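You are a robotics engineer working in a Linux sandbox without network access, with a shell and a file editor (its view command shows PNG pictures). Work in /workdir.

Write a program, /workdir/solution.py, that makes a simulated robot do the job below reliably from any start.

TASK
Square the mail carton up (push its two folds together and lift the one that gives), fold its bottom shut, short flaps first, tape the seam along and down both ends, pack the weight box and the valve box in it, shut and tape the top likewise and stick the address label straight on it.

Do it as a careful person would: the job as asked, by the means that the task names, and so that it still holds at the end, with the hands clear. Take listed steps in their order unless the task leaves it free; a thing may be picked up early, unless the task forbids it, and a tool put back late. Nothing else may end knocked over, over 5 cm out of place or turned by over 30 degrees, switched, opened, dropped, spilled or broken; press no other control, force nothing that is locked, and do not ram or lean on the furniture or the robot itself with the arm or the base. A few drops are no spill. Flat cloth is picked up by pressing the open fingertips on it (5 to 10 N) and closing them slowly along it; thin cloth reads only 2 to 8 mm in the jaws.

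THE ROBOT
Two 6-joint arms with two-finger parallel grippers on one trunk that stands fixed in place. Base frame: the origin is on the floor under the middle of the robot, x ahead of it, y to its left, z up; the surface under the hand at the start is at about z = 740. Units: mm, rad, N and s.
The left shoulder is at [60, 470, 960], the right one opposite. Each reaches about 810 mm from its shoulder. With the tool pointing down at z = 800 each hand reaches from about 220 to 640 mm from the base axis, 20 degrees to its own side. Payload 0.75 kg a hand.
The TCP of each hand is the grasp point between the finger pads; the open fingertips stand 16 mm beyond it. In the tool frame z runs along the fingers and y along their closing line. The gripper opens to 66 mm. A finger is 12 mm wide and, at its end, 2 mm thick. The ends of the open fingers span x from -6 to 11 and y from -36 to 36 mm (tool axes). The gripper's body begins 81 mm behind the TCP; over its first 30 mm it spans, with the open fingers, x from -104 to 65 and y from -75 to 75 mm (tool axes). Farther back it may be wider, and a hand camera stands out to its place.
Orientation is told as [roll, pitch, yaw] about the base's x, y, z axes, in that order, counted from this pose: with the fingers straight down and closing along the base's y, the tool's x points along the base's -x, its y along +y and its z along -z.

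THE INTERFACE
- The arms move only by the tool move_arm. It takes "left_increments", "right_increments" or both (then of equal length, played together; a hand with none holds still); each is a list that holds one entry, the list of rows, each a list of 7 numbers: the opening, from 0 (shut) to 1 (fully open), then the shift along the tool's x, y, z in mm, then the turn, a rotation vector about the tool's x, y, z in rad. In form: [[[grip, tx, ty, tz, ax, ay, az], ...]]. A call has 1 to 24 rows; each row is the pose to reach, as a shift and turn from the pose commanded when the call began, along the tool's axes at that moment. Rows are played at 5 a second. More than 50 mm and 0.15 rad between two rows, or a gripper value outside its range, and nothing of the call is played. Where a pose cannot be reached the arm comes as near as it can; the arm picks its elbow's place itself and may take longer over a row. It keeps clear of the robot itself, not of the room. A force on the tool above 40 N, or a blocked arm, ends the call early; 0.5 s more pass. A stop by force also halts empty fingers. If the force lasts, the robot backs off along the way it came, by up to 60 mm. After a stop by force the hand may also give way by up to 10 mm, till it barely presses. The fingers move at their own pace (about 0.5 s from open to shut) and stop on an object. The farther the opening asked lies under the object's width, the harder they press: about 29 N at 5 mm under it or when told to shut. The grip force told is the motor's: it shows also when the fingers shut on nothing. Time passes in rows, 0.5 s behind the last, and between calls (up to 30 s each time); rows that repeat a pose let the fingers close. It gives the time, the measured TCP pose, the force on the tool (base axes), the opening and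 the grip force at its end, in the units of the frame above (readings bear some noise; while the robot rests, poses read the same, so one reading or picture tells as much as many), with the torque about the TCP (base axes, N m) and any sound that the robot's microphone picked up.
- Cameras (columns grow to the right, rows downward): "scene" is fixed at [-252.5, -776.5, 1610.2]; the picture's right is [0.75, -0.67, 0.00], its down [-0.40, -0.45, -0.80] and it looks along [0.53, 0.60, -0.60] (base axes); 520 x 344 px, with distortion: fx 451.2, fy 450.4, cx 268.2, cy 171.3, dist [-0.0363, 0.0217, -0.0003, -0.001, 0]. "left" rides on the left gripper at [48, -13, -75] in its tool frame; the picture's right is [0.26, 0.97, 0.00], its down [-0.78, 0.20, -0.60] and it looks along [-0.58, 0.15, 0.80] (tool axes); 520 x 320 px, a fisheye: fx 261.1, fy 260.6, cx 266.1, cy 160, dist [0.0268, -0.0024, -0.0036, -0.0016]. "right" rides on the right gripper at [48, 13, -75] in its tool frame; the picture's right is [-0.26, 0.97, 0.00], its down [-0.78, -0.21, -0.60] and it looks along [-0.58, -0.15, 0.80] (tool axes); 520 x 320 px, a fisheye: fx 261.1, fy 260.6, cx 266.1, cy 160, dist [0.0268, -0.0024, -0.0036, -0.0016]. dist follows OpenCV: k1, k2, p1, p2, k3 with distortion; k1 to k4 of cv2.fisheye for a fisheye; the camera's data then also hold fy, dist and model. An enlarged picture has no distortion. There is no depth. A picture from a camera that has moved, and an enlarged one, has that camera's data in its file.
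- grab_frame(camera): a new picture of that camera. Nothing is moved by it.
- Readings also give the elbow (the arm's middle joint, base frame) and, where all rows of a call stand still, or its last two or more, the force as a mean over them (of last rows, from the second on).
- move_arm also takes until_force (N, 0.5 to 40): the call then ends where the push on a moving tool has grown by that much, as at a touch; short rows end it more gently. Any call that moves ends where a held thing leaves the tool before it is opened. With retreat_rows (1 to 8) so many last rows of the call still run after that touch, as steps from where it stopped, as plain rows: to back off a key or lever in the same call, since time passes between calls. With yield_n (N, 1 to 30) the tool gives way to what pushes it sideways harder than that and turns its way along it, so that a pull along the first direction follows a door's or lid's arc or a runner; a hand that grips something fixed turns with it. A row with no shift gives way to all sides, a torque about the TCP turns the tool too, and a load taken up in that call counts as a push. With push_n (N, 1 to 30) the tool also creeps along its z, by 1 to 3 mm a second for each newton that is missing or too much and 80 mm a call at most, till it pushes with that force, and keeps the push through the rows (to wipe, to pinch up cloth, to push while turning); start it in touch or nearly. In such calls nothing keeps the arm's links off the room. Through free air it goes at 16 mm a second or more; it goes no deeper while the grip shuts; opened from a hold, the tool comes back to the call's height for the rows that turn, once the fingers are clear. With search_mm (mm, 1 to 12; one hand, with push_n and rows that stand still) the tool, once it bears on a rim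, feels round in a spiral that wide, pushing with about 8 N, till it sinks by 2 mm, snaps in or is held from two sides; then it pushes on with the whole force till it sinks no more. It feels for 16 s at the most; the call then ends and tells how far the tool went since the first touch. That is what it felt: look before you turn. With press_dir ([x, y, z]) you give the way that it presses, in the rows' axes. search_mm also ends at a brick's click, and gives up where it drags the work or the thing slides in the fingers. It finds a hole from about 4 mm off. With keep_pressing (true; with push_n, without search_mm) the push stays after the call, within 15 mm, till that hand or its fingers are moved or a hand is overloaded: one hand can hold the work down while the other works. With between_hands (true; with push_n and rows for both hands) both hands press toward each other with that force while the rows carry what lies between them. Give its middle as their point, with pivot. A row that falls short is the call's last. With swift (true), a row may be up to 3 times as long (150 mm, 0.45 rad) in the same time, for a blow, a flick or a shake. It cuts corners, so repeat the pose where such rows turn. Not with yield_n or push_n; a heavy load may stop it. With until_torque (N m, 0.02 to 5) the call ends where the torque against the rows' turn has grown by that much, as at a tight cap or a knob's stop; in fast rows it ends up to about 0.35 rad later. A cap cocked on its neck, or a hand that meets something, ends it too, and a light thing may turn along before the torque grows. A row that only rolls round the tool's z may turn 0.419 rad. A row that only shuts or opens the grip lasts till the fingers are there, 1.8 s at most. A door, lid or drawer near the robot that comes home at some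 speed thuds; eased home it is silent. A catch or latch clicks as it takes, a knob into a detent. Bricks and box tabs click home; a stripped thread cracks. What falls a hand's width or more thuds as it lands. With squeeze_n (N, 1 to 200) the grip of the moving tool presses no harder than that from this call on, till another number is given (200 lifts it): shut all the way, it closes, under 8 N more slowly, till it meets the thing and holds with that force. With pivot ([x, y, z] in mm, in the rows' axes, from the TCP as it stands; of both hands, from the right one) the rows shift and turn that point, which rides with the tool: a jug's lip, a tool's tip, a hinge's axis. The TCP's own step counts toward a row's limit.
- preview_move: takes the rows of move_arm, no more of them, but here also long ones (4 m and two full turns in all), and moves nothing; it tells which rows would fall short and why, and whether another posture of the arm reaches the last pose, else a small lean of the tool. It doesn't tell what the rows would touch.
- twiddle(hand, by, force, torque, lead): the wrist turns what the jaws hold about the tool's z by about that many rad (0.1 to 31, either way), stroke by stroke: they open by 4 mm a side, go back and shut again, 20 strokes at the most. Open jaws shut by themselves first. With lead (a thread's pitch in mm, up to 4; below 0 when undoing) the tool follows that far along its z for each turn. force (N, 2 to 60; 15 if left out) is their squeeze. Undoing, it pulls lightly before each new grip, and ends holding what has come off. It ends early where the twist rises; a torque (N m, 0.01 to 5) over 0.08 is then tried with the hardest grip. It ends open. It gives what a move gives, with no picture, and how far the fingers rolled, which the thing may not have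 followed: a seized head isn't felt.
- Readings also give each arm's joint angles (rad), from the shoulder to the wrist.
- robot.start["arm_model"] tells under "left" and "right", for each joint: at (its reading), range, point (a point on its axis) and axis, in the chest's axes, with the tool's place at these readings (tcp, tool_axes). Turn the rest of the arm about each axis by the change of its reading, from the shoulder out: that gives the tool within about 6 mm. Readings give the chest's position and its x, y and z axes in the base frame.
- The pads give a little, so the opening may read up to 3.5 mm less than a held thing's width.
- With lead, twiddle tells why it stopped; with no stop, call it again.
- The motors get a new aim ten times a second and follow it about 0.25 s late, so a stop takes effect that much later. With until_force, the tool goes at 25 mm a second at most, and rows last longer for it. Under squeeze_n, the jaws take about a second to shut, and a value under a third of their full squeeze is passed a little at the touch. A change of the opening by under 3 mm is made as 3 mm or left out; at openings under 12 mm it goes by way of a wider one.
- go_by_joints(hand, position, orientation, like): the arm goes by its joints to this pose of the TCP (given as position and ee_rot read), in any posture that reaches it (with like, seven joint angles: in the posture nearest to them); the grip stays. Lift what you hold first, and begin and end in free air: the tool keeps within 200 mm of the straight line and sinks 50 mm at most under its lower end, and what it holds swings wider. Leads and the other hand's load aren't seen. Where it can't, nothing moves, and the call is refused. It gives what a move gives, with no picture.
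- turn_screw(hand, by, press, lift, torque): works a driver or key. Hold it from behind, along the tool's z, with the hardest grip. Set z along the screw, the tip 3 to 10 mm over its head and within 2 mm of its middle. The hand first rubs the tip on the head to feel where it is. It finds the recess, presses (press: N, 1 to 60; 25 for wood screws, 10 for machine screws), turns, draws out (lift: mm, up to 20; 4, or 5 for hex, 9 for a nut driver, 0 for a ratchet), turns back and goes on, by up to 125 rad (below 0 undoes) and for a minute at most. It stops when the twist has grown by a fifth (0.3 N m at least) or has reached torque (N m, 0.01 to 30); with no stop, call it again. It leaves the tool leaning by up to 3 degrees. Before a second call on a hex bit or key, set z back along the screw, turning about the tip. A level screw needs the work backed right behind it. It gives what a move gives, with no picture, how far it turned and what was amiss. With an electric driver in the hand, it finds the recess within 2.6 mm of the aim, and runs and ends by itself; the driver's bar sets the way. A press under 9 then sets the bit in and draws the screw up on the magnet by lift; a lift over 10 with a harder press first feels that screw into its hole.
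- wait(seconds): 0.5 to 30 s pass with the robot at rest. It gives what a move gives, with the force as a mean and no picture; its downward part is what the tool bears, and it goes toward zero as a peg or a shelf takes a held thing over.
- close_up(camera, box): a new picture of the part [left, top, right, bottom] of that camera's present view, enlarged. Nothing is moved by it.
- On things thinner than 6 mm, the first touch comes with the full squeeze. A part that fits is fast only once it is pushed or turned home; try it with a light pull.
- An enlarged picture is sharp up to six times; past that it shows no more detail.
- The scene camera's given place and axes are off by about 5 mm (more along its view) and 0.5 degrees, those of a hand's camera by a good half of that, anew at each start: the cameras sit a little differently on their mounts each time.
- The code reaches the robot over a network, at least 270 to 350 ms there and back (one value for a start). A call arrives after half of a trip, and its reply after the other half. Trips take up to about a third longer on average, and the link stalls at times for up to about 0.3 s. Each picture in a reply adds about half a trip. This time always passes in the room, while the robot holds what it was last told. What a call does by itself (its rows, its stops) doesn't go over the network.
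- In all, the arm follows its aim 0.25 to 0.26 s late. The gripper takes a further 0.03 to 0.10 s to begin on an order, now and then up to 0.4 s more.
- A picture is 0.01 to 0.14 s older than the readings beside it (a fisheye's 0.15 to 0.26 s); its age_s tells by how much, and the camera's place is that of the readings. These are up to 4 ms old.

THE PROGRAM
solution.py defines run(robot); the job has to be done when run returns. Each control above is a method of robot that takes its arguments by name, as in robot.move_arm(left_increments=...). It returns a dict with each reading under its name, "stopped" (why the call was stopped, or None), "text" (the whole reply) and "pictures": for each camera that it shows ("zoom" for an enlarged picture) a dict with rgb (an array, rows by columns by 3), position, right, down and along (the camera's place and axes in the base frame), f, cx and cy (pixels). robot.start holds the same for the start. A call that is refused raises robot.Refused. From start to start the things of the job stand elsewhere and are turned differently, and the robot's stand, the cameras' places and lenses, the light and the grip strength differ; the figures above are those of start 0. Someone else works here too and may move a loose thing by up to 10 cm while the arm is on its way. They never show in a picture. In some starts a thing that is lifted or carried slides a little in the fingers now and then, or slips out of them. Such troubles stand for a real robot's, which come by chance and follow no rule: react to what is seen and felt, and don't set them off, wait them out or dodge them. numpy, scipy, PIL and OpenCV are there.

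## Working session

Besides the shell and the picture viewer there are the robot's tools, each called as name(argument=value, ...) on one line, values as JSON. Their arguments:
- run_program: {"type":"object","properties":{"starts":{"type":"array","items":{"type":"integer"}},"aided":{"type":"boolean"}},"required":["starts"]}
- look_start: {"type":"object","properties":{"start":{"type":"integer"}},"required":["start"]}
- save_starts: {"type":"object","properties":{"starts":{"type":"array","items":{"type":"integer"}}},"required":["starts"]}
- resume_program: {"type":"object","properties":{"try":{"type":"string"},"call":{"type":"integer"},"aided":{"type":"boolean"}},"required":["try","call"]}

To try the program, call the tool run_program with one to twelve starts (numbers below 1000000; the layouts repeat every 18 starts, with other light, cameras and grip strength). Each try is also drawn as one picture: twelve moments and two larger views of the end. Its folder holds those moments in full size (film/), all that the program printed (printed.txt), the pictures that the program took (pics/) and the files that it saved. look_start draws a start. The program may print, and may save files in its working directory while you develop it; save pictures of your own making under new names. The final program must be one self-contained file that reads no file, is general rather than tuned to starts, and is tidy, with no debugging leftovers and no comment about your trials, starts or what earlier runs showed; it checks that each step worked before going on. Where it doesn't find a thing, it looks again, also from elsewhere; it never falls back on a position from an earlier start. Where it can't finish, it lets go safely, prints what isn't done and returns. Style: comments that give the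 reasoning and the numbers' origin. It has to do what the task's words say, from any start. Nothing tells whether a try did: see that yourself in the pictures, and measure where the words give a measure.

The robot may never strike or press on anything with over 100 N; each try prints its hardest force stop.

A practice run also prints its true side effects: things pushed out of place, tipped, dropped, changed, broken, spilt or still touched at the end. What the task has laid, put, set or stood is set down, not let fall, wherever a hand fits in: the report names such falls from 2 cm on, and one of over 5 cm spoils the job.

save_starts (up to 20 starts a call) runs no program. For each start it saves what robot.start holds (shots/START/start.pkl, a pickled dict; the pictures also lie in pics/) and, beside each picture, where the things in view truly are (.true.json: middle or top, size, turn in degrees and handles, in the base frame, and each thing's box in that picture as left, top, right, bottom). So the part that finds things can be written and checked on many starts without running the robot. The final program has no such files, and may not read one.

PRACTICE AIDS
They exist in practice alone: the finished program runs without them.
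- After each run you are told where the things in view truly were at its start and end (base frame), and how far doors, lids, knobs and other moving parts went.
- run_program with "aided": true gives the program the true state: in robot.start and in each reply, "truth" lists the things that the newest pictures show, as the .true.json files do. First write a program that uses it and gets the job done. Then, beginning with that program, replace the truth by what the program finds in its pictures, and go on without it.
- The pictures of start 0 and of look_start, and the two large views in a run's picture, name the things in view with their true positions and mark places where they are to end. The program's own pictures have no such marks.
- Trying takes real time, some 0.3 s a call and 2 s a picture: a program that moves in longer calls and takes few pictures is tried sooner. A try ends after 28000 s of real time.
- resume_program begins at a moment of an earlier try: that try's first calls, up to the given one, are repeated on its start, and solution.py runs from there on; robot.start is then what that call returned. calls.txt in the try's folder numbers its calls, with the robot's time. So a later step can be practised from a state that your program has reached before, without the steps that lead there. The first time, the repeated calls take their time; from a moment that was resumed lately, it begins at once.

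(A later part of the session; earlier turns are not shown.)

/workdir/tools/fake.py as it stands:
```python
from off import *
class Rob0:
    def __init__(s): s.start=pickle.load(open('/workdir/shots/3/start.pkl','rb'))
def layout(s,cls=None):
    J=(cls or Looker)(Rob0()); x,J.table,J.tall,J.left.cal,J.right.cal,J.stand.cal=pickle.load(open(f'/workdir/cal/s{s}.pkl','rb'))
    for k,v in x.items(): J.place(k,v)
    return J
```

```bash
cd /workdir; cat src/4_paths.py
```

```text
# ---------------------------------------------------------------------------- the paths
# A path is a dict of legs, in order; a leg gives each hand that takes part a list of aims.
# Angles of the carton and its flaps are in degrees.

class Place:
    """An upright frame at a pose x on the table and at a height."""

    def __init__(self, x, z):
        self.p, self.R, self.yaw = vec(x[0], x[1], z), rz(x[2]), x[2]

    def at(self, *point):
        return self.p + self.R @ point

    def local(self, p):
        return self.R.T @ (p - self.p)

    def aim(self, point, R, grip, push=ZERO, tip=TIP):
        """The aim that brings `tip`, a point of the hand, to a point; all given in this frame."""
        return Aim(self.at(*(point - R @ tip)), self.R @ R, grip, self.R @ push)


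def side_on(side, lean):
    """Fingers down and closing along x, the hand leaning out along y, its housing turned in."""
    return rx(-side * lean) @ rz(-side * np.pi / 2) @ DOWN


def both(aim, *rows, **options):
    """A leg in which each hand does the same on its own side."""
    return {name: [aim(side, *row, **options) for row in rows] for name, side in SIDE.items()}


def dragging(x, goal, near):
    """Slides the flat carton to the goal under both hands' fingertips, `near` mm off its middle."""
    def at(t, up=0, force=0):
        carton = Place(x[:3] + (goal[:3] - x[:3]) * t, TABLE)
        # The flat carton is 10 mm thick under the left hand and 15 under the right one.
        return both(lambda side: carton.aim(vec(-near, side * 100, 12.5 - 2.5 * side + up), side_on(side, 0.26),
                                            0.6, -force * UP), ())

    return {'above': at(0, 110), 'near': at(0, 14), 'press': chained(at(0), at(0, force=9)),
            'drag': chained(*[at(t, force=9) for t in (0.25, 0.5, 0.75, 1)]), 'off': chained(at(1), at(1, 110))}


FOLD_TIPS = {'left': vec(-6, 0, 16), 'right': vec(2, -33, 16)}     # fingertip edges in the folds


def squaring(x, shift, lean, height=10):
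    """Opens the flat carton and overbends it, so that it springs back to square.

    The card's hinges lie at its inner faces, so each fold ends in a notch. A fingertip sits in
    each, the right one `height` over the table, and they press with about 15 N by an overlap
    of 12 mm each. The right fold is the one that gives: it is lifted along its arc round the
    front wall, which the left hand lets slide to the right by `shift`, away from the feeder.
    """
    c = Place(x, TABLE)
    fold, start = 116 - shift, np.degrees(x[3]) * (x[3] > 0.12)

    def left(y, z, lean):
        return c.aim(vec(0, y, z), side_on(1, lean), 0.6, tip=FOLD_TIPS['left'])

    def notch(angle, press, fold=fold, up=0):
        a, radius = np.radians(angle), 168 - press
        point = vec(0, fold - 237.5 - radius * np.cos(a), max(height, 6 + radius * np.sin(a)) + up)
        return c.aim(point, rx(0.3) @ DOWN, 1, tip=FOLD_TIPS['right'])

    def opening(*angles):
        leg = {'left': [], 'right': []}
        for angle in np.maximum(angles, start):
            part = np.clip((angle - max(start, 20)) / 70, 0, 1)
            overlap = np.interp(angle, (8, 30, 60, 90), (12, 10, 5, 2))
            slant = np.interp(angle, (20, 90), (lean, 0.85))      # keeps the housing off the rising wall
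            y = 116 - shift * part
            leg['left'].append(left(y - overlap, max(2, 12 * np.sin(slant) - 0.5), slant))
            leg['right'].append(notch(angle, np.interp(angle, (20, 40, 90), (0, 6, 10)), y + overlap))
        return leg

    slant = np.interp(start, (20, 90), (lean, 0.85))
    # The left arm goes first: pushing at full stretch, its joints' friction would read as an overload.
    return {'above': {'left': [left(136, 130, slant)], 'right': [notch(start, -18, 116, 118)]},
            'near': {'left': [left(136, 20, slant)], 'right': [notch(start, -18, 116, 8)]},
            'low': {'left': [left(128, 2, slant)], 'right': [notch(start, -15, 116)]},
            'back up': {'left': opening(0)['left']},
            'press': {'right': opening(0)['right']},
            'lift': opening(8, 16, 23),
            'open': opening(30, 40, 50, 60, 70, 80, 90),
            'pin': {'right': [notch(95, 14, fold + 2)]},
            'leave': {'left': [left(fold + 40, 14, 0.85), left(fold + 50, 100, 0.7)]},
            'over': {'right': [notch(a, np.interp(a, (105, 134), (12, 4))) for a in (100, 106, 113, 120, 127, 134)]},
            'back': {'right': [notch(a, 3) for a in (130, 120, 110, 100, 90)]},
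            'off': {'right': [notch(90, -12, fold - 8), notch(90, -70, fold - 50)]}}


def clamp(p, R, gap, rolls, force=0, tilt=0):
    """Both hands' fingertips flat on the end walls of a carton with axes R, in line with p.

    Fingertips slip on card unless they lie flat, or tilt by 0.3 at most towards their camera.
    """
    leg = {}
    for (name, side), roll in zip(SIDE.items(), rolls):
        hand_axes = R @ ry(roll - np.pi / 2) @ rx(side * np.pi / 2) @ ry(-tilt)
        tip = TIP + (6 * min(1, 8 * tilt), 0, 0)
        leg[name] = [Aim(p + R[:, 1] * side * (END + gap) - hand_axes @ tip, hand_axes, 0.9, -side * force * R[:, 1])]
    return leg


def chained(*legs):
    return {name: [aim for leg in legs for aim in leg[name]] for name in legs[0]}


CLAMP = 8         # N; 7 N on flat fingertips lift the empty carton


def clamped(at, lift, steps, above):
    """Legs of a move with the carton between the hands; at(t, up, gap, force) runs from t 0 to 1."""
    return {'above': at(0, above, 26, 0),
            'near': at(0, 0, 14, 0),
            'press': chained(at(0, 0, 0, 0), at(0, 0, 0, CLAMP)),
            'lift': at(0, lift(0), 0, CLAMP),
            'turn': chained(*[at(t, lift(t), 0, CLAMP) for t in np.arange(1, steps + 1) / steps]),
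            'down': at(1, 0, 0, CLAMP),
            'off': chained(at(1, 0, 0, 0), at(1, 0, 12, 0), at(1, 60, 30, 0))}


def standing_up(x, goal):
    """Takes the lying carton between the hands and stands it, bottom up, at the goal."""
    start, end = lying_middle(x)[0], vec(goal[0], goal[1], BOTTOM_UP)

    def at(t, up, gap, force):
        R = rz(x[2] + (goal[2] - x[2]) * t) @ ry((t - 1) * np.pi / 2)
        return clamp(start + (end - start) * t + up * UP + R @ (24, 0, 8), R, gap, (-np.pi / 2,) * 2, force)

    return clamped(at, lambda t: 30 + 25 * np.sin(np.pi * t), 12, 90)


def turning(x, goal, turned):
    """Takes the standing carton to the goal; `turned` is how it stands at first and at last.

    That is 0 for bottom up and 1 for upright; in between its open flaps swing past the robot and
    the wrists roll from housing up to housing down. They hold 30 mm from the middle and tilt up
    at the end, which keeps the housings off the table.
    """
    hold, over = 30, turned[1] - turned[0]
    x = vec(x[0], x[1], min(x[2], 0.52))      # as far as the right wrist bends; the squeeze aligns the carton

    def at(t, up, gap, force):
        a = np.pi * (turned[0] + over * t)
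        pose = x[:3] + (goal[:3] - x[:3]) * t
        z = max((RIM - 1 - hold) * np.cos(a), -(FACE + hold) * np.cos(a)) + (WIDE + CARD) * np.sin(a)
        return clamp(vec(pose[0] + 35 * np.sin(a), pose[1], TABLE + z + up), rz(pose[2]) @ ry(a), gap,
                     (np.pi - 0.3, np.pi), force, np.interp(a, (np.pi / 2, np.pi), (0, 0.27)))

    return clamped(at, lambda t: over * (25 + 30 * np.sin(np.pi * t) ** 2), 2 + 18 * over, 50)


def on_flap(kind, angle, radius, off, force):
    """Outward distance and height of a point on a flap's outer face, and of a push on it."""
    a, out = np.radians(angle), CARD + off
    crease = WIDE if kind == 'long' else LONG
    return (crease - radius * np.sin(a) + out * np.cos(a), DEEP[kind] + radius * np.cos(a) + out * np.sin(a),
            -force * np.cos(a), -force * np.sin(a))


def folding_short(carton):
    """Folds both short flaps at once, so that the pushes cancel and the light carton stays put.

    A flap comes to rest at 0.6 of the angle it was held at, and the long flaps jam on a short
    one that stands under 84 degrees. So they are bent in to 150.
    """
    def aim(side, angle, force=0, off=0, up=0):
        y, z, push_y, push_z = on_flap('short', angle, np.interp(angle, (70, 110, 147), (55, 50, 54)), off, force)
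        # Leaning keeps the two housings apart; deep in, the finger has to be steeper than the flap.
        lean = np.interp(angle, (0, 90, 147), (0.75, 0.58, 0.38) if side > 0 else (0.6, 0.5, 0.28))
        return carton.aim(vec(0, side * y, z + up), side_on(side, lean), 0.6, vec(0, side * push_y, push_z))

    return {'above': both(aim, (0,), off=55, up=30),
            'near': both(aim, (0,), off=22),
            'fold': both(aim, (0, 2), *[(a, 4) for a in (20, 45, 70, 90, 110, 130, 147)]),
            'back': both(aim, (130,), (110,), (80,)),
            'off': both(aim, (45,), off=25, up=60)}


HOLD = 19         # N on the shut flaps; the table then holds the carton against 8 N from the side


def folding_long(carton, start):
    """Folds both long flaps at once from the angle `start`, each with the inner finger of a hand.

    The leaning fingers first touch the flaps' edges with their flanks, and stick there; with the
    tips 60 mm past each other those two points are in line and do not turn the carton. Then the
    left hand walks over the seam, rocking from one finger to the other, and holds both flaps.
    """
    def aim(side, angle, force=0, off=0, up=0, back=0):
        x, z, push_x, push_z = on_flap('long', angle, np.interp(angle, (0, 20, 70), (FLAP, 75, 57)), 0, force)
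        flank, a = np.interp(angle, (0, 20), (1, 0)), np.radians(max(angle, 0))
        x, z = x + 6 * flank + off * np.cos(a), z - 13 * flank + (off + 4) * np.sin(a)
        lean = np.interp(angle, (30, 90), (1.0, 0.85)) if side > 0 else 0.8      # the left one reaches far
        return carton.aim(vec(side * (x + 35), 75 - 30 * side - back, z + up), side_on(side, lean), 1,
                          vec(side * push_x, 0, push_z))

    def stand(finger, x, grip, rock, force=5):
        tip = TIP + (0, finger * (33 * grip + 2), 0)
        return carton.aim(vec(x, 45, DEEP['long'] + CARD + 4), ry(rock) @ side_on(1, 0.85), grip, -force * UP, tip)

    grips = (1, 0.8, 0.6, 0.4, 0.2)
    return {'above': both(aim, (start,), off=14, up=45),
            'near': both(aim, (start,), off=14),
            'fold': both(aim, *[(a, 5) for a in np.linspace(start, 90, 9)]),
            'apart': {'right': [aim(-1, 90, 6, back=120)]},
            'span': {'left': [stand(-1, 27, grip, -0.1) for grip in grips] + [stand(1, 43, grip, 0.12) for grip in grips[::-1]]
                     + [stand(1, 40, 1, 0, 8), stand(1, 40, 1, 0, HOLD)]},
            'off': {'right': [aim(-1, 90, back=130, up=15), aim(-1, 90, back=205, up=90)]}}


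def spreading(carton, most=45):
    """Bends the long top flaps outwards: a hand with a box needs 3 mm more than lies between them."""
    def aim(side, angle, force=0, off=0, up=0):
        x, z, push_x, push_z = on_flap('long', -angle, 68, -CARD - 3 - off, -force)
        return carton.aim(vec(side * x, 60, z + up), side_on(side, 0.8), 0, vec(side * push_x, 0, push_z))

    return {'above': both(aim, (0,), off=14, up=50),
            'near': both(aim, (0,), off=14),
            'fold': both(aim, *[(a, 3) for a in np.linspace(0, most, 6)]),
            'off': chained(both(aim, (20,), off=10), both(aim, (20,), off=10, up=60))}


# A grasp from above: its shift along the box, and the hand's pitch, turn and sideways lean.
Grasp = namedtuple('Grasp', 'shift pitch turn lean')


def box_aim(name, x, grasp, base, grip):
    """A hand on a box whose bottom is at `base`."""
    R = rz(grasp.turn) @ rx(grasp.lean) @ ry(-grasp.pitch) @ DOWN
    return Place(x, base).aim(vec(grasp.shift, 0, BOXES[name][1][2] - 3), R, grip, tip=ZERO)


def carrying(name, x, goal, grasp, back=0, up=10):
    """Takes a box from x to the goal with the left hand, drawing it `back` towards the robot first.

    Beside the robot's platform the hand has to lean away; the box aligns itself in the jaws.
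    """
    def at(x, up, grip=0, lean=0):
        return box_aim(name, x, grasp._replace(lean=lean), TABLE + up, grip)

    free, goal = x - (back, 0, 0), vec(*goal[:2], x[2] + shortest(goal[2] - x[2]))
    lean = grasp.lean
    grip = at(x, 0, 1, lean)
    near = grip._replace(p=grip.p - (28 + 35 * abs(lean)) * grip.R[:, 2])      # in along the fingers
    legs = {'above': [near._replace(p=near.p + 55 * UP)], 'near': [near], 'grip': [grip],
            'lift': [at(x, 8 + 25 * abs(lean), 0, lean)],
            'carry': [at(free, 8 + 25 * abs(lean), 0, lean), at(free, up + 25 * abs(lean), 0, lean), at(goal, up), at(goal, 8)],
            'down': [at(goal, -1)], 'off': [at(goal, -1, 1), at(goal, 90, 1)]}
    return {leg: {'left': aims} for leg, aims in legs.items()}


PACK_GRASP = Grasp(0, 0.15, 0, 0)       # pitched, so that the housing clears the spread flap
OVER_FLAPS = UPRIGHT + RIM + 10


def packing(name, x, carton, base):
    """Takes a box from x and sets it down across the carton's middle.

    The boxes are stacked there because the short flaps' edges swing to 34 mm from the middle.
    """
    x = vec(*x[:2], carton.yaw + shortest(x[2] - carton.yaw))
    inside = (*carton.at(-4, 0, 0)[:2], carton.yaw)
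    beside = (*(0.25 * x[:2] + 0.75 * carton.at(0, END + 75, 0)[:2]), carton.yaw)

    def at(x, base, grip=0):
        return box_aim(name, x, PACK_GRASP, base, grip)

    return {'above': {'right': [at(x, TABLE + 70, 1)]},
            'near': {'right': [at(x, TABLE + 28, 1)]},
            'grip': {'right': [at(x, TABLE, 1)]},
            'lift': {'right': [at(x, TABLE + 20)]},
            'carry': {'right': [at(x, TABLE + 60), at(beside, OVER_FLAPS), at(inside, OVER_FLAPS)]},
            'lower': {'right': [at(inside, base + 18)]},
            'down': {'right': [at(inside, base - 1)]},
            'off': {'right': [at(inside, base - 1, 1), at(inside, OVER_FLAPS, 1)]}}


# The gun is too heavy to hold level by friction. It is picked with the hand upright and then let
# pivot in the jaws until its handle rests against the housing; GUN_HELD is how it then sits:
# the tilt between hand and gun, and the TCP's x, y and z in the gun's frame.
GUN_PICK = vec(0, -42, -17.6, 2)
GUN_HELD = vec(0.87, -52.8, -17.9, -9.8)


def gun_in_hand(held):
    """The gun's origin and axes in the tool frame."""
    R = (ry(-held[0]) @ rx(np.pi)).T
    return -R @ held[1:4], R


def gun_lifting(x):
    def at(up, grip, tilt=0):
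        return {'right': [Place(x, GUN_Z + up).aim(GUN_PICK[1:], ry(-tilt) @ rx(np.pi), grip, tip=ZERO)]}

    return {'above': at(110, 0.9), 'near': at(35, 0.9), 'grip': at(0, 0.9),
            'lift': chained(at(25, 0), at(60, 0, 0.25), at(100, 0, 0.5), at(150, 0, 0.75))}


def taping(carton, held, force, tipped=0.9):
    """Rolls tape up the near end wall, along the seam and down the far one, 60 mm on each wall.

    Tape takes only where the roller presses with over 4 N. The roller would catch on the edges,
    so it is lifted round them and pressed on only once it has landed. The gun leans as the arm's
    reach allows; on the far wall it must be `tipped` by 0.9 or more to keep its blade clear.
    Halfway, when the tape holds the flaps, the left hand makes way and pins the carton beside the seam.
    """
    origin, axes = gun_in_hand(held)
    wall, top = END + ROLLER_R, FACE + ROLLER_R

    def roller(y, z, lean, push_y=0, push_z=0):
        R = rx(-lean) @ np.array([[0, 0, -1], [0, -1, 0], [-1, 0, 0]])
        push = vec(0, push_y, push_z + 2)         # the gun's weight comes to 2 N at the roller
        give = 3 * (push @ R[:, 1]) * R[:, 1] + 0.3 * push       # mm a newton, of the jaws and of the card
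        return carton.aim(vec(0, y, z) + give, R @ axes.T, 0, push, origin + axes @ ROLLER)

    def seam(*ys):
        return [roller(y, top, np.interp(y, (-112, -40, 114), (-0.5, 0, 0.75)), 0, -force - 2) for y in ys]

    def pin(up, force=0):
        return carton.aim(vec(70, 70 + up / 3, FACE + 2 + up), ry(0.7) @ side_on(1, 0.7), 0, -force * UP)

    return {'show': {'right': [roller(-240, 15, 0)]},
            'near': {'right': [roller(-160, 3, -0.6)]},
            'touch': {'right': [roller(-wall, 3, -0.6), roller(-wall, 3, -0.6, force)]},
            'up': {'right': [roller(-wall, 42, -0.6, force)]},
            'corner': {'right': [roller(-wall - 3, 42, -0.6), roller(-wall, top + 8, -0.55), roller(-112, top + 8, -0.5),
                                 roller(-112, top, -0.5), *seam(-112)]},
            'start': {'right': seam(-94, -76, -58, -40)},
            'pin': {'left': [carton.aim(vec(0, 45, FACE + 30), side_on(1, 0.85), 1), pin(25), pin(0), pin(0, HOLD)]},
            'along': {'right': seam(-14, 12, 38, 64, 90, 115)},
            'over': {'right': [roller(115, top, 0.75), roller(124, top + 3, 0.8), roller(wall, top - 3, 0.85),
                               roller(wall + 4, 50, tipped), roller(wall + 4, 39, tipped)]},
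            'press': {'right': [roller(wall, 39, tipped), roller(wall, 39, tipped, -force)]},
            'down': {'right': [roller(wall, -1, tipped, -force)]},
            'cut': {'right': [roller(wall, -1, 0.75, -5), roller(wall + 3, -1, 0.62, -5), roller(155, 0, 0.6),
                              roller(155, 40, 0.4), roller(150, 110, 0.2)]},
            'off': {'left': [pin(0), pin(60)], 'right': [roller(100, 130, 0), roller(-150, 130, 0)]}}


def label_aim(edge, point, pitch, skew, grip):
    """The left hand with its fingertips at a point in the frame of the label's free edge."""
    return edge.aim(vec(*point), ry(pitch) @ pinching(skew), grip)


def peeling(x, skew):
    """Pinches the label's free end, the hand turned by `skew`, and draws it off back and up."""
    edge = Place((*Place(x, 0).at(-LABEL_HALF[0], 0, 0)[:2], x[2]), LABEL_Z)

    def at(grip, *points):
        return {'left': [label_aim(edge, (a, a * np.tan(skew) * (a < -30), z), 0.3, skew, grip) for a, z in points]}

    return {'above': at(0.4, (-40, 60)), 'near': at(0.4, (-20, 2)), 'grip': at(0.4, (PINCH, -3)),
            'lift': at(0, (16, 5), (10, 15), (0, 30), (-20, 60), (-25, 130))}


def labelling(carton, across, skew, deeper=0, aside=0):
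    """Lays the label lengthwise on the flap at `across`, its drooping far end first.

    The right hand presses that end and the middle on, the left one lets go, and the right one
    presses the last third. It dabs, since a wipe would drag the carton along.
    """
    far = -LABEL_HALF[0]
    edge = Place((*carton.at(across, far, 0)[:2], carton.yaw - np.pi / 2), carton.p[2] + FACE + 7)

    def left(grip, *points):
        return [label_aim(edge, (deeper - y, aside, z), 0.45, skew, grip) for y, z in points]

    def right(y, up, force=0):
        return carton.aim(vec(across, far + y, FACE + up), side_on(-1, 0.5), 0.5, -force * UP)

    return {'above': {'left': left(0, (70, 110))},
            'lay': {'left': left(0, (70, 62), (78, 50), (88, 30), (93, 12))},
            'come': {'right': [right(19, 80)]},
            'press': {'right': [right(19, 15), right(19, 0), right(19, 0, 8)]},
            'half': {'left': left(0, (93, 3)), 'right': [right(57, 0, 8)]},
            'open': {'left': left(0.2, (93, 8))},
            'out': {'left': left(0.2, (130, 22), (200, 90))},
            'dab': {'right': [right(57, 0), right(57, 14), right(97, 14), right(97, 0), right(97, 0, 8)]},
            'off': {'right': [right(97, 0), right(97, 60), right(-60, 120)]}}
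```

```bash
cd /workdir; ls runs | tail -12; cat tools/lg.sh tools/sum.sh tools/res.py; bash tools/lg.sh 077 10 13 14 200 | head -70
```

```text
075_start4
075_start6
075_start7
075_start9
076_start9
077_start1
077_start10
077_start13
077_start2
077_start4
077_start6
077_start9
#!/bin/bash
# lg.sh RUN START FROMSTEP [TOSTEP] [cols]: log lines of steps, without picture calls and plain travel
f=$(ls -d /workdir/runs/$1_start$2)/log.txt
awk -v a=$3 -v b=${4:-$3} '/^===== [0-9]/{on=($2>=a && $2<=b)} on' $f | grep -vE '^[0-9]+ [0-9]+ (grab|clos)' | sed -E 's/ g66\.[0-9]//g; s/attempt:[0-9]+\///; s/\/follow:[0-9]+//' | cut -c1-${5:-190}
#!/bin/bash
# sum.sh RUN [regex] : the marked lines of each start's log
for d in $(ls -d /workdir/runs/$1_*/ | sort -V); do echo "## $(basename $d)"; grep -E "${2:-TROUBLE|FAILED|Error|STOPPED|END}" $d/log.txt | cut -c1-${3:-200}; done
import sys; sys.path.insert(0,'/workdir/tools')
from fake import *
def resume(run,step,cls=Job):
    i,(d,arms,cal),n=pickle.loads(pickle.load(open(f'/workdir/runs/{run}/marks.pkl','rb'))[step])
    J=cls(Rob0()); J.__dict__.update(d); J.stand.cal=cal; J.things={k:Shape(*v) for k,v in J.things.items()}
    for h,a in J.arms.items(): a.__dict__.update(arms[h])
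    return J
if __name__=='__main__':
    class S(Job):
        def swing(s,name,way,grip):
            print(name,D(s.arms[name].q).round(),[D(q).round() for q in way]); raise SystemExit
    J=resume('073_start10',4,S); print(D(J.right.q).round()); J.stand_up()
===== 13 stick the label on cpu 123
597 1454 stick_label:477 r[275 -257 1006] e[1 -1 5] F[6 7 1] g65.7
@ look carton [420 -195 26 3 89 95 92] err [0.8 0.1 -1.4] n544 w0.00 s0.3 | K[419 -196 792] y27 t90 bb90 bt90 fb90 ft90 lb90 lt91 lw88 rb90 rt93
601 1461 take_label:443/rest:38 r[336 -554 1053] e[1 0 1] F[1 0 -5] g65.7 | K[420 -195 792] y27 t90 bb90 bt90 fb90 ft90 lb90 lt91 lw88 rb90 rt93
602 1463 stick_label:479/take_label:444 l[389 137 945] e[-4 1 -7] F[8 -8 -1] g65.7 | K[419 -195 792] y27 t90 bb90 bt90 fb90 ft90 lb90 lt91 lw88 rt93
@ look label [488 89 12] err [0.7 2. -0.7] n158 w0.01 s0.3 |
605 1470 stick_label:479/take_label:452 l[399 123 914] e[-3 3 -5] F[1 -1 3] g26.8
606 1475 stick_label:479/take_label:452 l[378 56 872] e[-3 2 -7] F[0 -2 2] g26.8 | K[420 -195 792] y27 t90 bb90 bt90 fb90 ft90 lb90 lt91 lw88 rb90 rt93
@ look label [486 85 12] err [-0.7 -1.9 -1.1] n106 w0.02 s0.4 |
609 1478 take_label:454 l[397 68 815] e[-2 2 -7] F[-3 9 4] g26.8
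610 1479 stick_label:479/take_label:455 l[397 68 816] e[-1 2 -6] F[3 -11 -7] g26.8
611 1480 stick_label:479/take_label:455 l[398 66 822] e[0 0 0] F[1 1 -4] g26.8
612 1483 take_label:456 l[435 75 815] e[-1 0 -2] F[-5 9 5] g26.8
613 1485 stick_label:479/take_label:457 l[437 74 822] e[1 -1 6] F[-8 11 12] g0.2
614 1490 take_label:459 l[393 65 949] e[-1 0 -1] F[0 0 -5] g0.0 | K[419 -195 792] y27 t90 bb90 bt90 fb90 ft90 lb90 lt91 lw88 rt93
615 1496 stick_label:481 l[418 326 1003] e[-1 -2 -1] F[8 -6 1] g0.0 | K[419 -196 792] y27 t90 bt90 rb90 rt93
616 1502 stick_label:481 l[380 330 1055] e[0 0 -1] F[-6 1 -3] g0.0
617 1505 stick_label:481 l[461 -73 1122] e[-3 0 -4] F[-6 7 1] g0.0 | K[419 -195 792] y27 t90 bb90 bt90 fb90 ft90 lb90 lt91 lw88 rt93
@ TROUBLE it found no way there; nothing moved ['stick_label:481', 'approach:-186', 'travel:-195', 'swing:-1209', 'flip:-1199', 'call:-1449', '_answer:-1463']
618 1507 recover:547/back_out:532 r[336 -556 1063] e[1 0 0] F[2 1 -6] g65.7
619 1508 recover:547/back_out:532 l[458 -70 1125] e[-2 -1 -6] F[6 -7 -2] g0.0
620 1512 recover:554/rest:38 l[330 419 1048] e[-1 0 -1] F[7 -2 3] g0.0 | K[419 -196 792] y27 t90 bt90 rb90 rt93
621 1513 recover:554/rest:38 r[334 -555 1055] e[0 0 3] F[0 -1 4] g65.7
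622 1517 stick_label:477 r[323 -321 1005] e[2 -1 4] F[0 0 4] g65.7 | K[419 -196 792] y27 t90 bb90 bt90 fb90 ft90 lb90 lt91 lw88 rb90 rt93
@ look carton [420 -196 27 2 90 92 89] err [0.7 -0.5 -0.9] n471 w0.00 s0.5 | K[419 -196 792] y27 t90 bb90 bt90 fb90 ft90 lb90 lt91 lw88 rb90 rt93
626 1524 stick_label:481 l[463 -73 1126] e[-2 0 -1] F[-5 7 0] g0.0
@ TROUBLE it found no way there; nothing moved ['stick_label:481', 'approach:-186', 'travel:-195', 'swing:-1209', 'flip:-1199', 'call:-1449', '_answer:-1463']
627 1526 recover:547/back_out:532 r[324 -320 1016] e[2 0 2] F[1 0 -6] g65.7
628 1527 recover:547/back_out:532 l[458 -68 1128] e[-2 -2 -3] F[6 -8 -2] g0.0
629 1531 recover:554/rest:38 l[332 418 1048] e[1 -1 -1] F[7 -2 1] g0.0
630 1534 recover:554/rest:38 r[337 -553 1054] e[3 2 2] F[1 0 -6] g65.7 | K[419 -196 792] y27 t90 bt90 rb90 rt93
631 1539 stick_label:477 r[263 -180 1006] e[1 -1 4] F[-5 -8 -3] g65.7 | K[419 -196 792] y27 t90 bb90 bt90 fb90 ft90 lb90 lt91 lw88 rb90 rt93
@ look carton [420 -196 27 1 89 94 95] err [0.4 -0.2 -0.6] n428 w0.00 s0.5 | K[419 -196 792] y27 t90 bb90 bt90 fb90 ft90 lb90 lt91 lw88 rb90 rt93
635 1547 stick_label:481 l[463 -73 1124] e[-2 -1 -4] F[-6 6 0] g0.0
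@ TROUBLE it found no way there; nothing moved ['stick_label:481', 'approach:-186', 'travel:-195', 'swing:-1209', 'flip:-1199', 'call:-1449', '_answer:-1463']
636 1548 recover:547/back_out:532 r[261 -178 1019] e[-1 1 3] F[-1 0 -6] g65.7
637 1550 recover:547/back_out:532 l[460 -70 1128] e[-2 -2 -5] F[7 -8 -3] g0.0
638 1554 recover:554/rest:38 l[331 420 1048] e[0 1 -1] F[6 -1 2] g0.0
639 1559 recover:554/rest:38 r[337 -554 1054] e[2 1 2] F[7 -2 2] g65.7 | K[419 -196 792] y27 t90 bt90 rb90 rt93
640 1563 stick_label:477 r[275 -256 1003] e[1 0 3] F[1 0 5] g65.7 | K[419 -196 792] y27 t90 bb90 bt90 fb90 ft90 lb90 lt91 lw88 rb90 rt93
@ look carton [420 -197 27 2 89 95 101] err [0.5 -1.2 -0.7] n433 w0.00 s0.5 | K[419 -196 792] y27 t90 bb90 bt90 fb90 ft90 lb90 lt91 lw88 rb90 rt93
644 1570 stick_label:481 l[415 -34 1135] e[-2 0 -2] F[-4 6 1] g0.0
@ TROUBLE it found no way there; nothing moved ['stick_label:481', 'approach:-186', 'travel:-195', 'swing:-1209', 'flip:-1199', 'call:-1449', '_answer:-1463']
645 1572 recover:547/back_out:532 r[274 -254 1015] e[0 1 2] F[1 1 -4] g65.7
646 1573 recover:547/back_out:532 l[410 -29 1136] e[-2 -2 -4] F[5 -8 -1] g0.0
647 1577 recover:554/rest:38 l[330 420 1047] e[0 1 -2] F[7 -1 2] g0.0
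648 1581 recover:554/rest:38 r[335 -554 1054] e[1 1 2] F[0 0 -6] g65.7 | K[419 -196 792] y27 t90 bt90 rb90 rt93
649 1585 stick_label:477 r[321 -320 1004] e[1 0 3] F[0 0 4] g65.7 | K[419 -196 792] y27 t90 bb90 bt90 fb90 ft90 lb90 lt91 lw88 rb90 rt93
@ look carton [420 -196 27 2 89 91 102] err [0.8 -0.5 -0.9] n465 w0.00 s0.4 | K[419 -196 792] y27 t90 bb90 bt90 fb90 ft90 lb90 lt91 lw88 rb90 rt93
653 1592 stick_label:481 l[464 -73 1125] e[-1 0 -3] F[-6 7 0] g0.2
@ TROUBLE it found no way there; nothing moved ['stick_label:481', 'approach:-186', 'travel:-195', 'swing:-1209', 'flip:-1199', 'call:-1449', '_answer:-1463']
654 1594 recover:547/back_out:532 r[320 -317 1017] e[-1 3 3] F[2 1 -5] g65.7
655 1595 recover:547/back_out:532 l[461 -72 1130] e[-1 -3 -3] F[7 -8 -2] g0.2
656 1599 recover:554/rest:38 l[331 419 1047] e[0 0 -1] F[6 -2 1] g0.2
657 1603 recover:554/rest:38 r[337 -552 1052] e[2 2 0] F[1 0 -6] g65.7 | K[419 -196 792] y27 t90 bt90 rb90 rt93
===== FAILED     return self._answer()
           ~~~~~~~~~~~~^^
Refused: it found no way there; nothing moved
```

```bash
cd /workdir; cat tools/dry2.py; cat tools/par.sh; cat tools/fake.py
```

```text
"""dry2.py layouts... : kinematic dry run with perfect vision"""
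from fake import *
import traceback
class KRob:
    Refused=KeyError
    def __init__(s): s.start=Rob0().start
class Dry(Job):
    n=0; rows=0
    def play(s,tracks,**o):
        s.n+=1+len(next(iter(tracks.values())))//24; s.rows+=len(next(iter(tracks.values())))
        for k,pts in enumerate(zip(*tracks.values())):
            for h,(q,g,f) in zip(tracks,pts):
                a=s.arms[h]; a.q=a.now=q; a.grip=g; a.push=f
            if k%2 and k<len(tracks[h])-1: continue
            H={h:moved(hand(h,round(a.grip,1))[0],a.p,a.R) for h,a in s.arms.items()}
            for h in tracks:
                a=s.arms[h]; o='left' if h=='right' else 'right'; P=hand(h,round(a.grip,1))[1]
                if h in s.loads and s.where[0] in 'ta': P=np.vstack([P,s.loads[h].points])
                P=a.p+P@a.R.T; pts_=s.arms[o].chain(s.arms[o].q)[3]; F=np.linspace(pts_[2],pts_[3],8)
                d={'hand':distance(P,H[o]),'fore':np.linalg.norm(P[:,None]-F,axis=2).min()-35,'plat':distance(P,PLATFORM),'slack':slack(a.q),'easel':s.clearance(P,PLATFORM) }
                if d['easel']==d['plat']: del d['easel']
                if s.where=='travel': del d['slack']
                for n_,b in s.things.items():
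                    if s.where=='travel' or n_!='carton' and not (n_ in BOXES and n_==s.cur) and not (n_=='tape gun' and 'gun' in s.where) and not (n_=='label' and 'label' in s.where): d[n_+('T' if s.where=='travel' else '')]=distance(P,b)
                for n_,v in d.items():
                    key=h[0]+':'+n_
                    if v<s.worst.get(key,(6,))[0]: s.worst[key]=(v,s.where)
    def move(s,*a,**k):
        s.where=[f.name for f in traceback.extract_stack() if f.filename=='src' and f.name not in('follow','fold')][-1]; return Job.move(s,*a,**k)
    def swing(s,*a): s.where='travel'; return Job.swing(s,*a)
    def wait(s,t): s.rows+=5*t
    def view(s,c): s.rows+=5
    def close_up(s,*a): s.rows+=5
    def holds(s,*a): pass
    def holds_gun(s): pass
    def gun_held(s): return GUN_HELD
    def tape_lies(s): s.outlook('right',Place(s.x['carton'],s.height).at(0,-190,0),330); s.look('carton','left'); return True
    def label_in_hand(s): s.outlook('right',s.left.point(),260); return s.skew,0,0
    def check_label(s): s.look('carton',*SIDE)
    def take_box(s,name,*a): s.cur=name; return Job.take_box(s,name,*a)
    def look(s,name,*hands,stay=()):
        x=s.x[name]; points=corners(s.model(name)(x)).reshape(-1,3); point,radius=(points.min(0)+points.max(0))/2,np.ptp(points,axis=0).max()/2
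        for h in hands: s.outlook(h,point,200+radius)
        s.rows+=5*(len(hands+stay)+1); return x
    def glance(s,name,*hands): s.rows+=5*(len(hands)+1); return s.x[name]
    def flip(s,name,q): a=s.arms[name]; a.q=a.now=q; s.note.append('flip')
    def handle(s,plan,goal,h): s.note.append('%s>%d,%d,%d'%({UPRIGHT:'U',BOTTOM_UP:'B'}[h],*goal[:2],D(goal[2])+.5)); return Job.handle(s,plan,goal,h)
    def lay_gun(s,x): s.note.append('gun%s'%(x-s.home)[:2].astype(int)); return Job.lay_gun(s,x)
    def carry(s,name,plan,goal,room): k=plan.keywords; (room<11 or k['grasp'][0] or k['grasp'][3] or s.height) and s.note.append(name[0]+'%s g%s b%d u%d r%d'%((goal*(1,1,57.3)).astype(int),','.join('%.2g'%v for v in k['grasp']),k['back'],k['up'],room)); Job.carry(s,name,plan,goal,room)
_check=check
def check(ok,what):
    if not any(w in what for w in ('did not give','should be','did not take')): _check(ok,what)
import off; off.check=check
_sq=squaring
def squaring(x,sh,le,h=12,fl=(0,0)): off.OPT=(sh,le); return _sq(x,sh,le,h)
off.squaring=squaring
upto=int(sys.argv[1])
for L in map(int,sys.argv[2:]):
    J=layout(L,Dry); J.robot=KRob(); J.cur=None; J.home=J.laid=J.x['tape gun']; t0=time.time()
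    for h,a in J.arms.items(): a.q=a.now=REST[h]
    o=[]
    for i,(name,step) in list(enumerate(J.steps()))[1:upto]:
        J.worst={}; J.note=[]; t1=time.time()
        try: step(); err=''
        except Trouble as e: err=' TROUBLE %s @%s'%(e,[f.name for f in traceback.extract_tb(e.__traceback__)][1:-2])
        if i==3 and off.OPT[1]>.3: J.note.append(str(off.OPT))
        if i==2 and J.x['carton'][0]%25==0: J.note.append('drag%s'%(J.x['carton'][:3]*(1,1,57.3)).astype(int))
        w=' '.join(f'{k}={v:.0f}@{p}' for k,(v,p) in J.worst.items())
        if w or J.note or err: o.append(f" |{i}: {' '.join(J.note)} {w}{err}"+(' (%ds)'%(time.time()-t1) if time.time()-t1>25 else ''))
        if err: break
    print('L',L,'cpu %.0f'%(time.time()-t0),'robot %.0f s'%(J.rows/5+J.n*.9),''.join(o).replace('[ ','[').replace('  ',' '),flush=True)
#!/bin/bash
# par.sh script args -- layouts
cd /workdir/tools; export OMP_NUM_THREADS=1 OPENBLAS_NUM_THREADS=1; A=(); while [ "$1" != "--" ]; do A+=("$1"); shift; done; shift
L=("$@"); [ $# = 0 ] && L=($(seq 0 17)); rm -f /tmp/par_*; printf '%s\n' "${L[@]}" | xargs -P2 -I{} sh -c "timeout 500 python3 ${A[*]} {} > /tmp/par_{} 2>&1"; for l in "${L[@]}"; do cat /tmp/par_$l; done
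from off import *
class Rob0:
    def __init__(s): s.start=pickle.load(open('/workdir/shots/3/start.pkl','rb'))
def layout(s,cls=None):
    J=(cls or Looker)(Rob0()); x,J.table,J.tall,J.left.cal,J.right.cal,J.stand.cal=pickle.load(open(f'/workdir/cal/s{s}.pkl','rb'))
    for k,v in x.items(): J.place(k,v)
    return J
```

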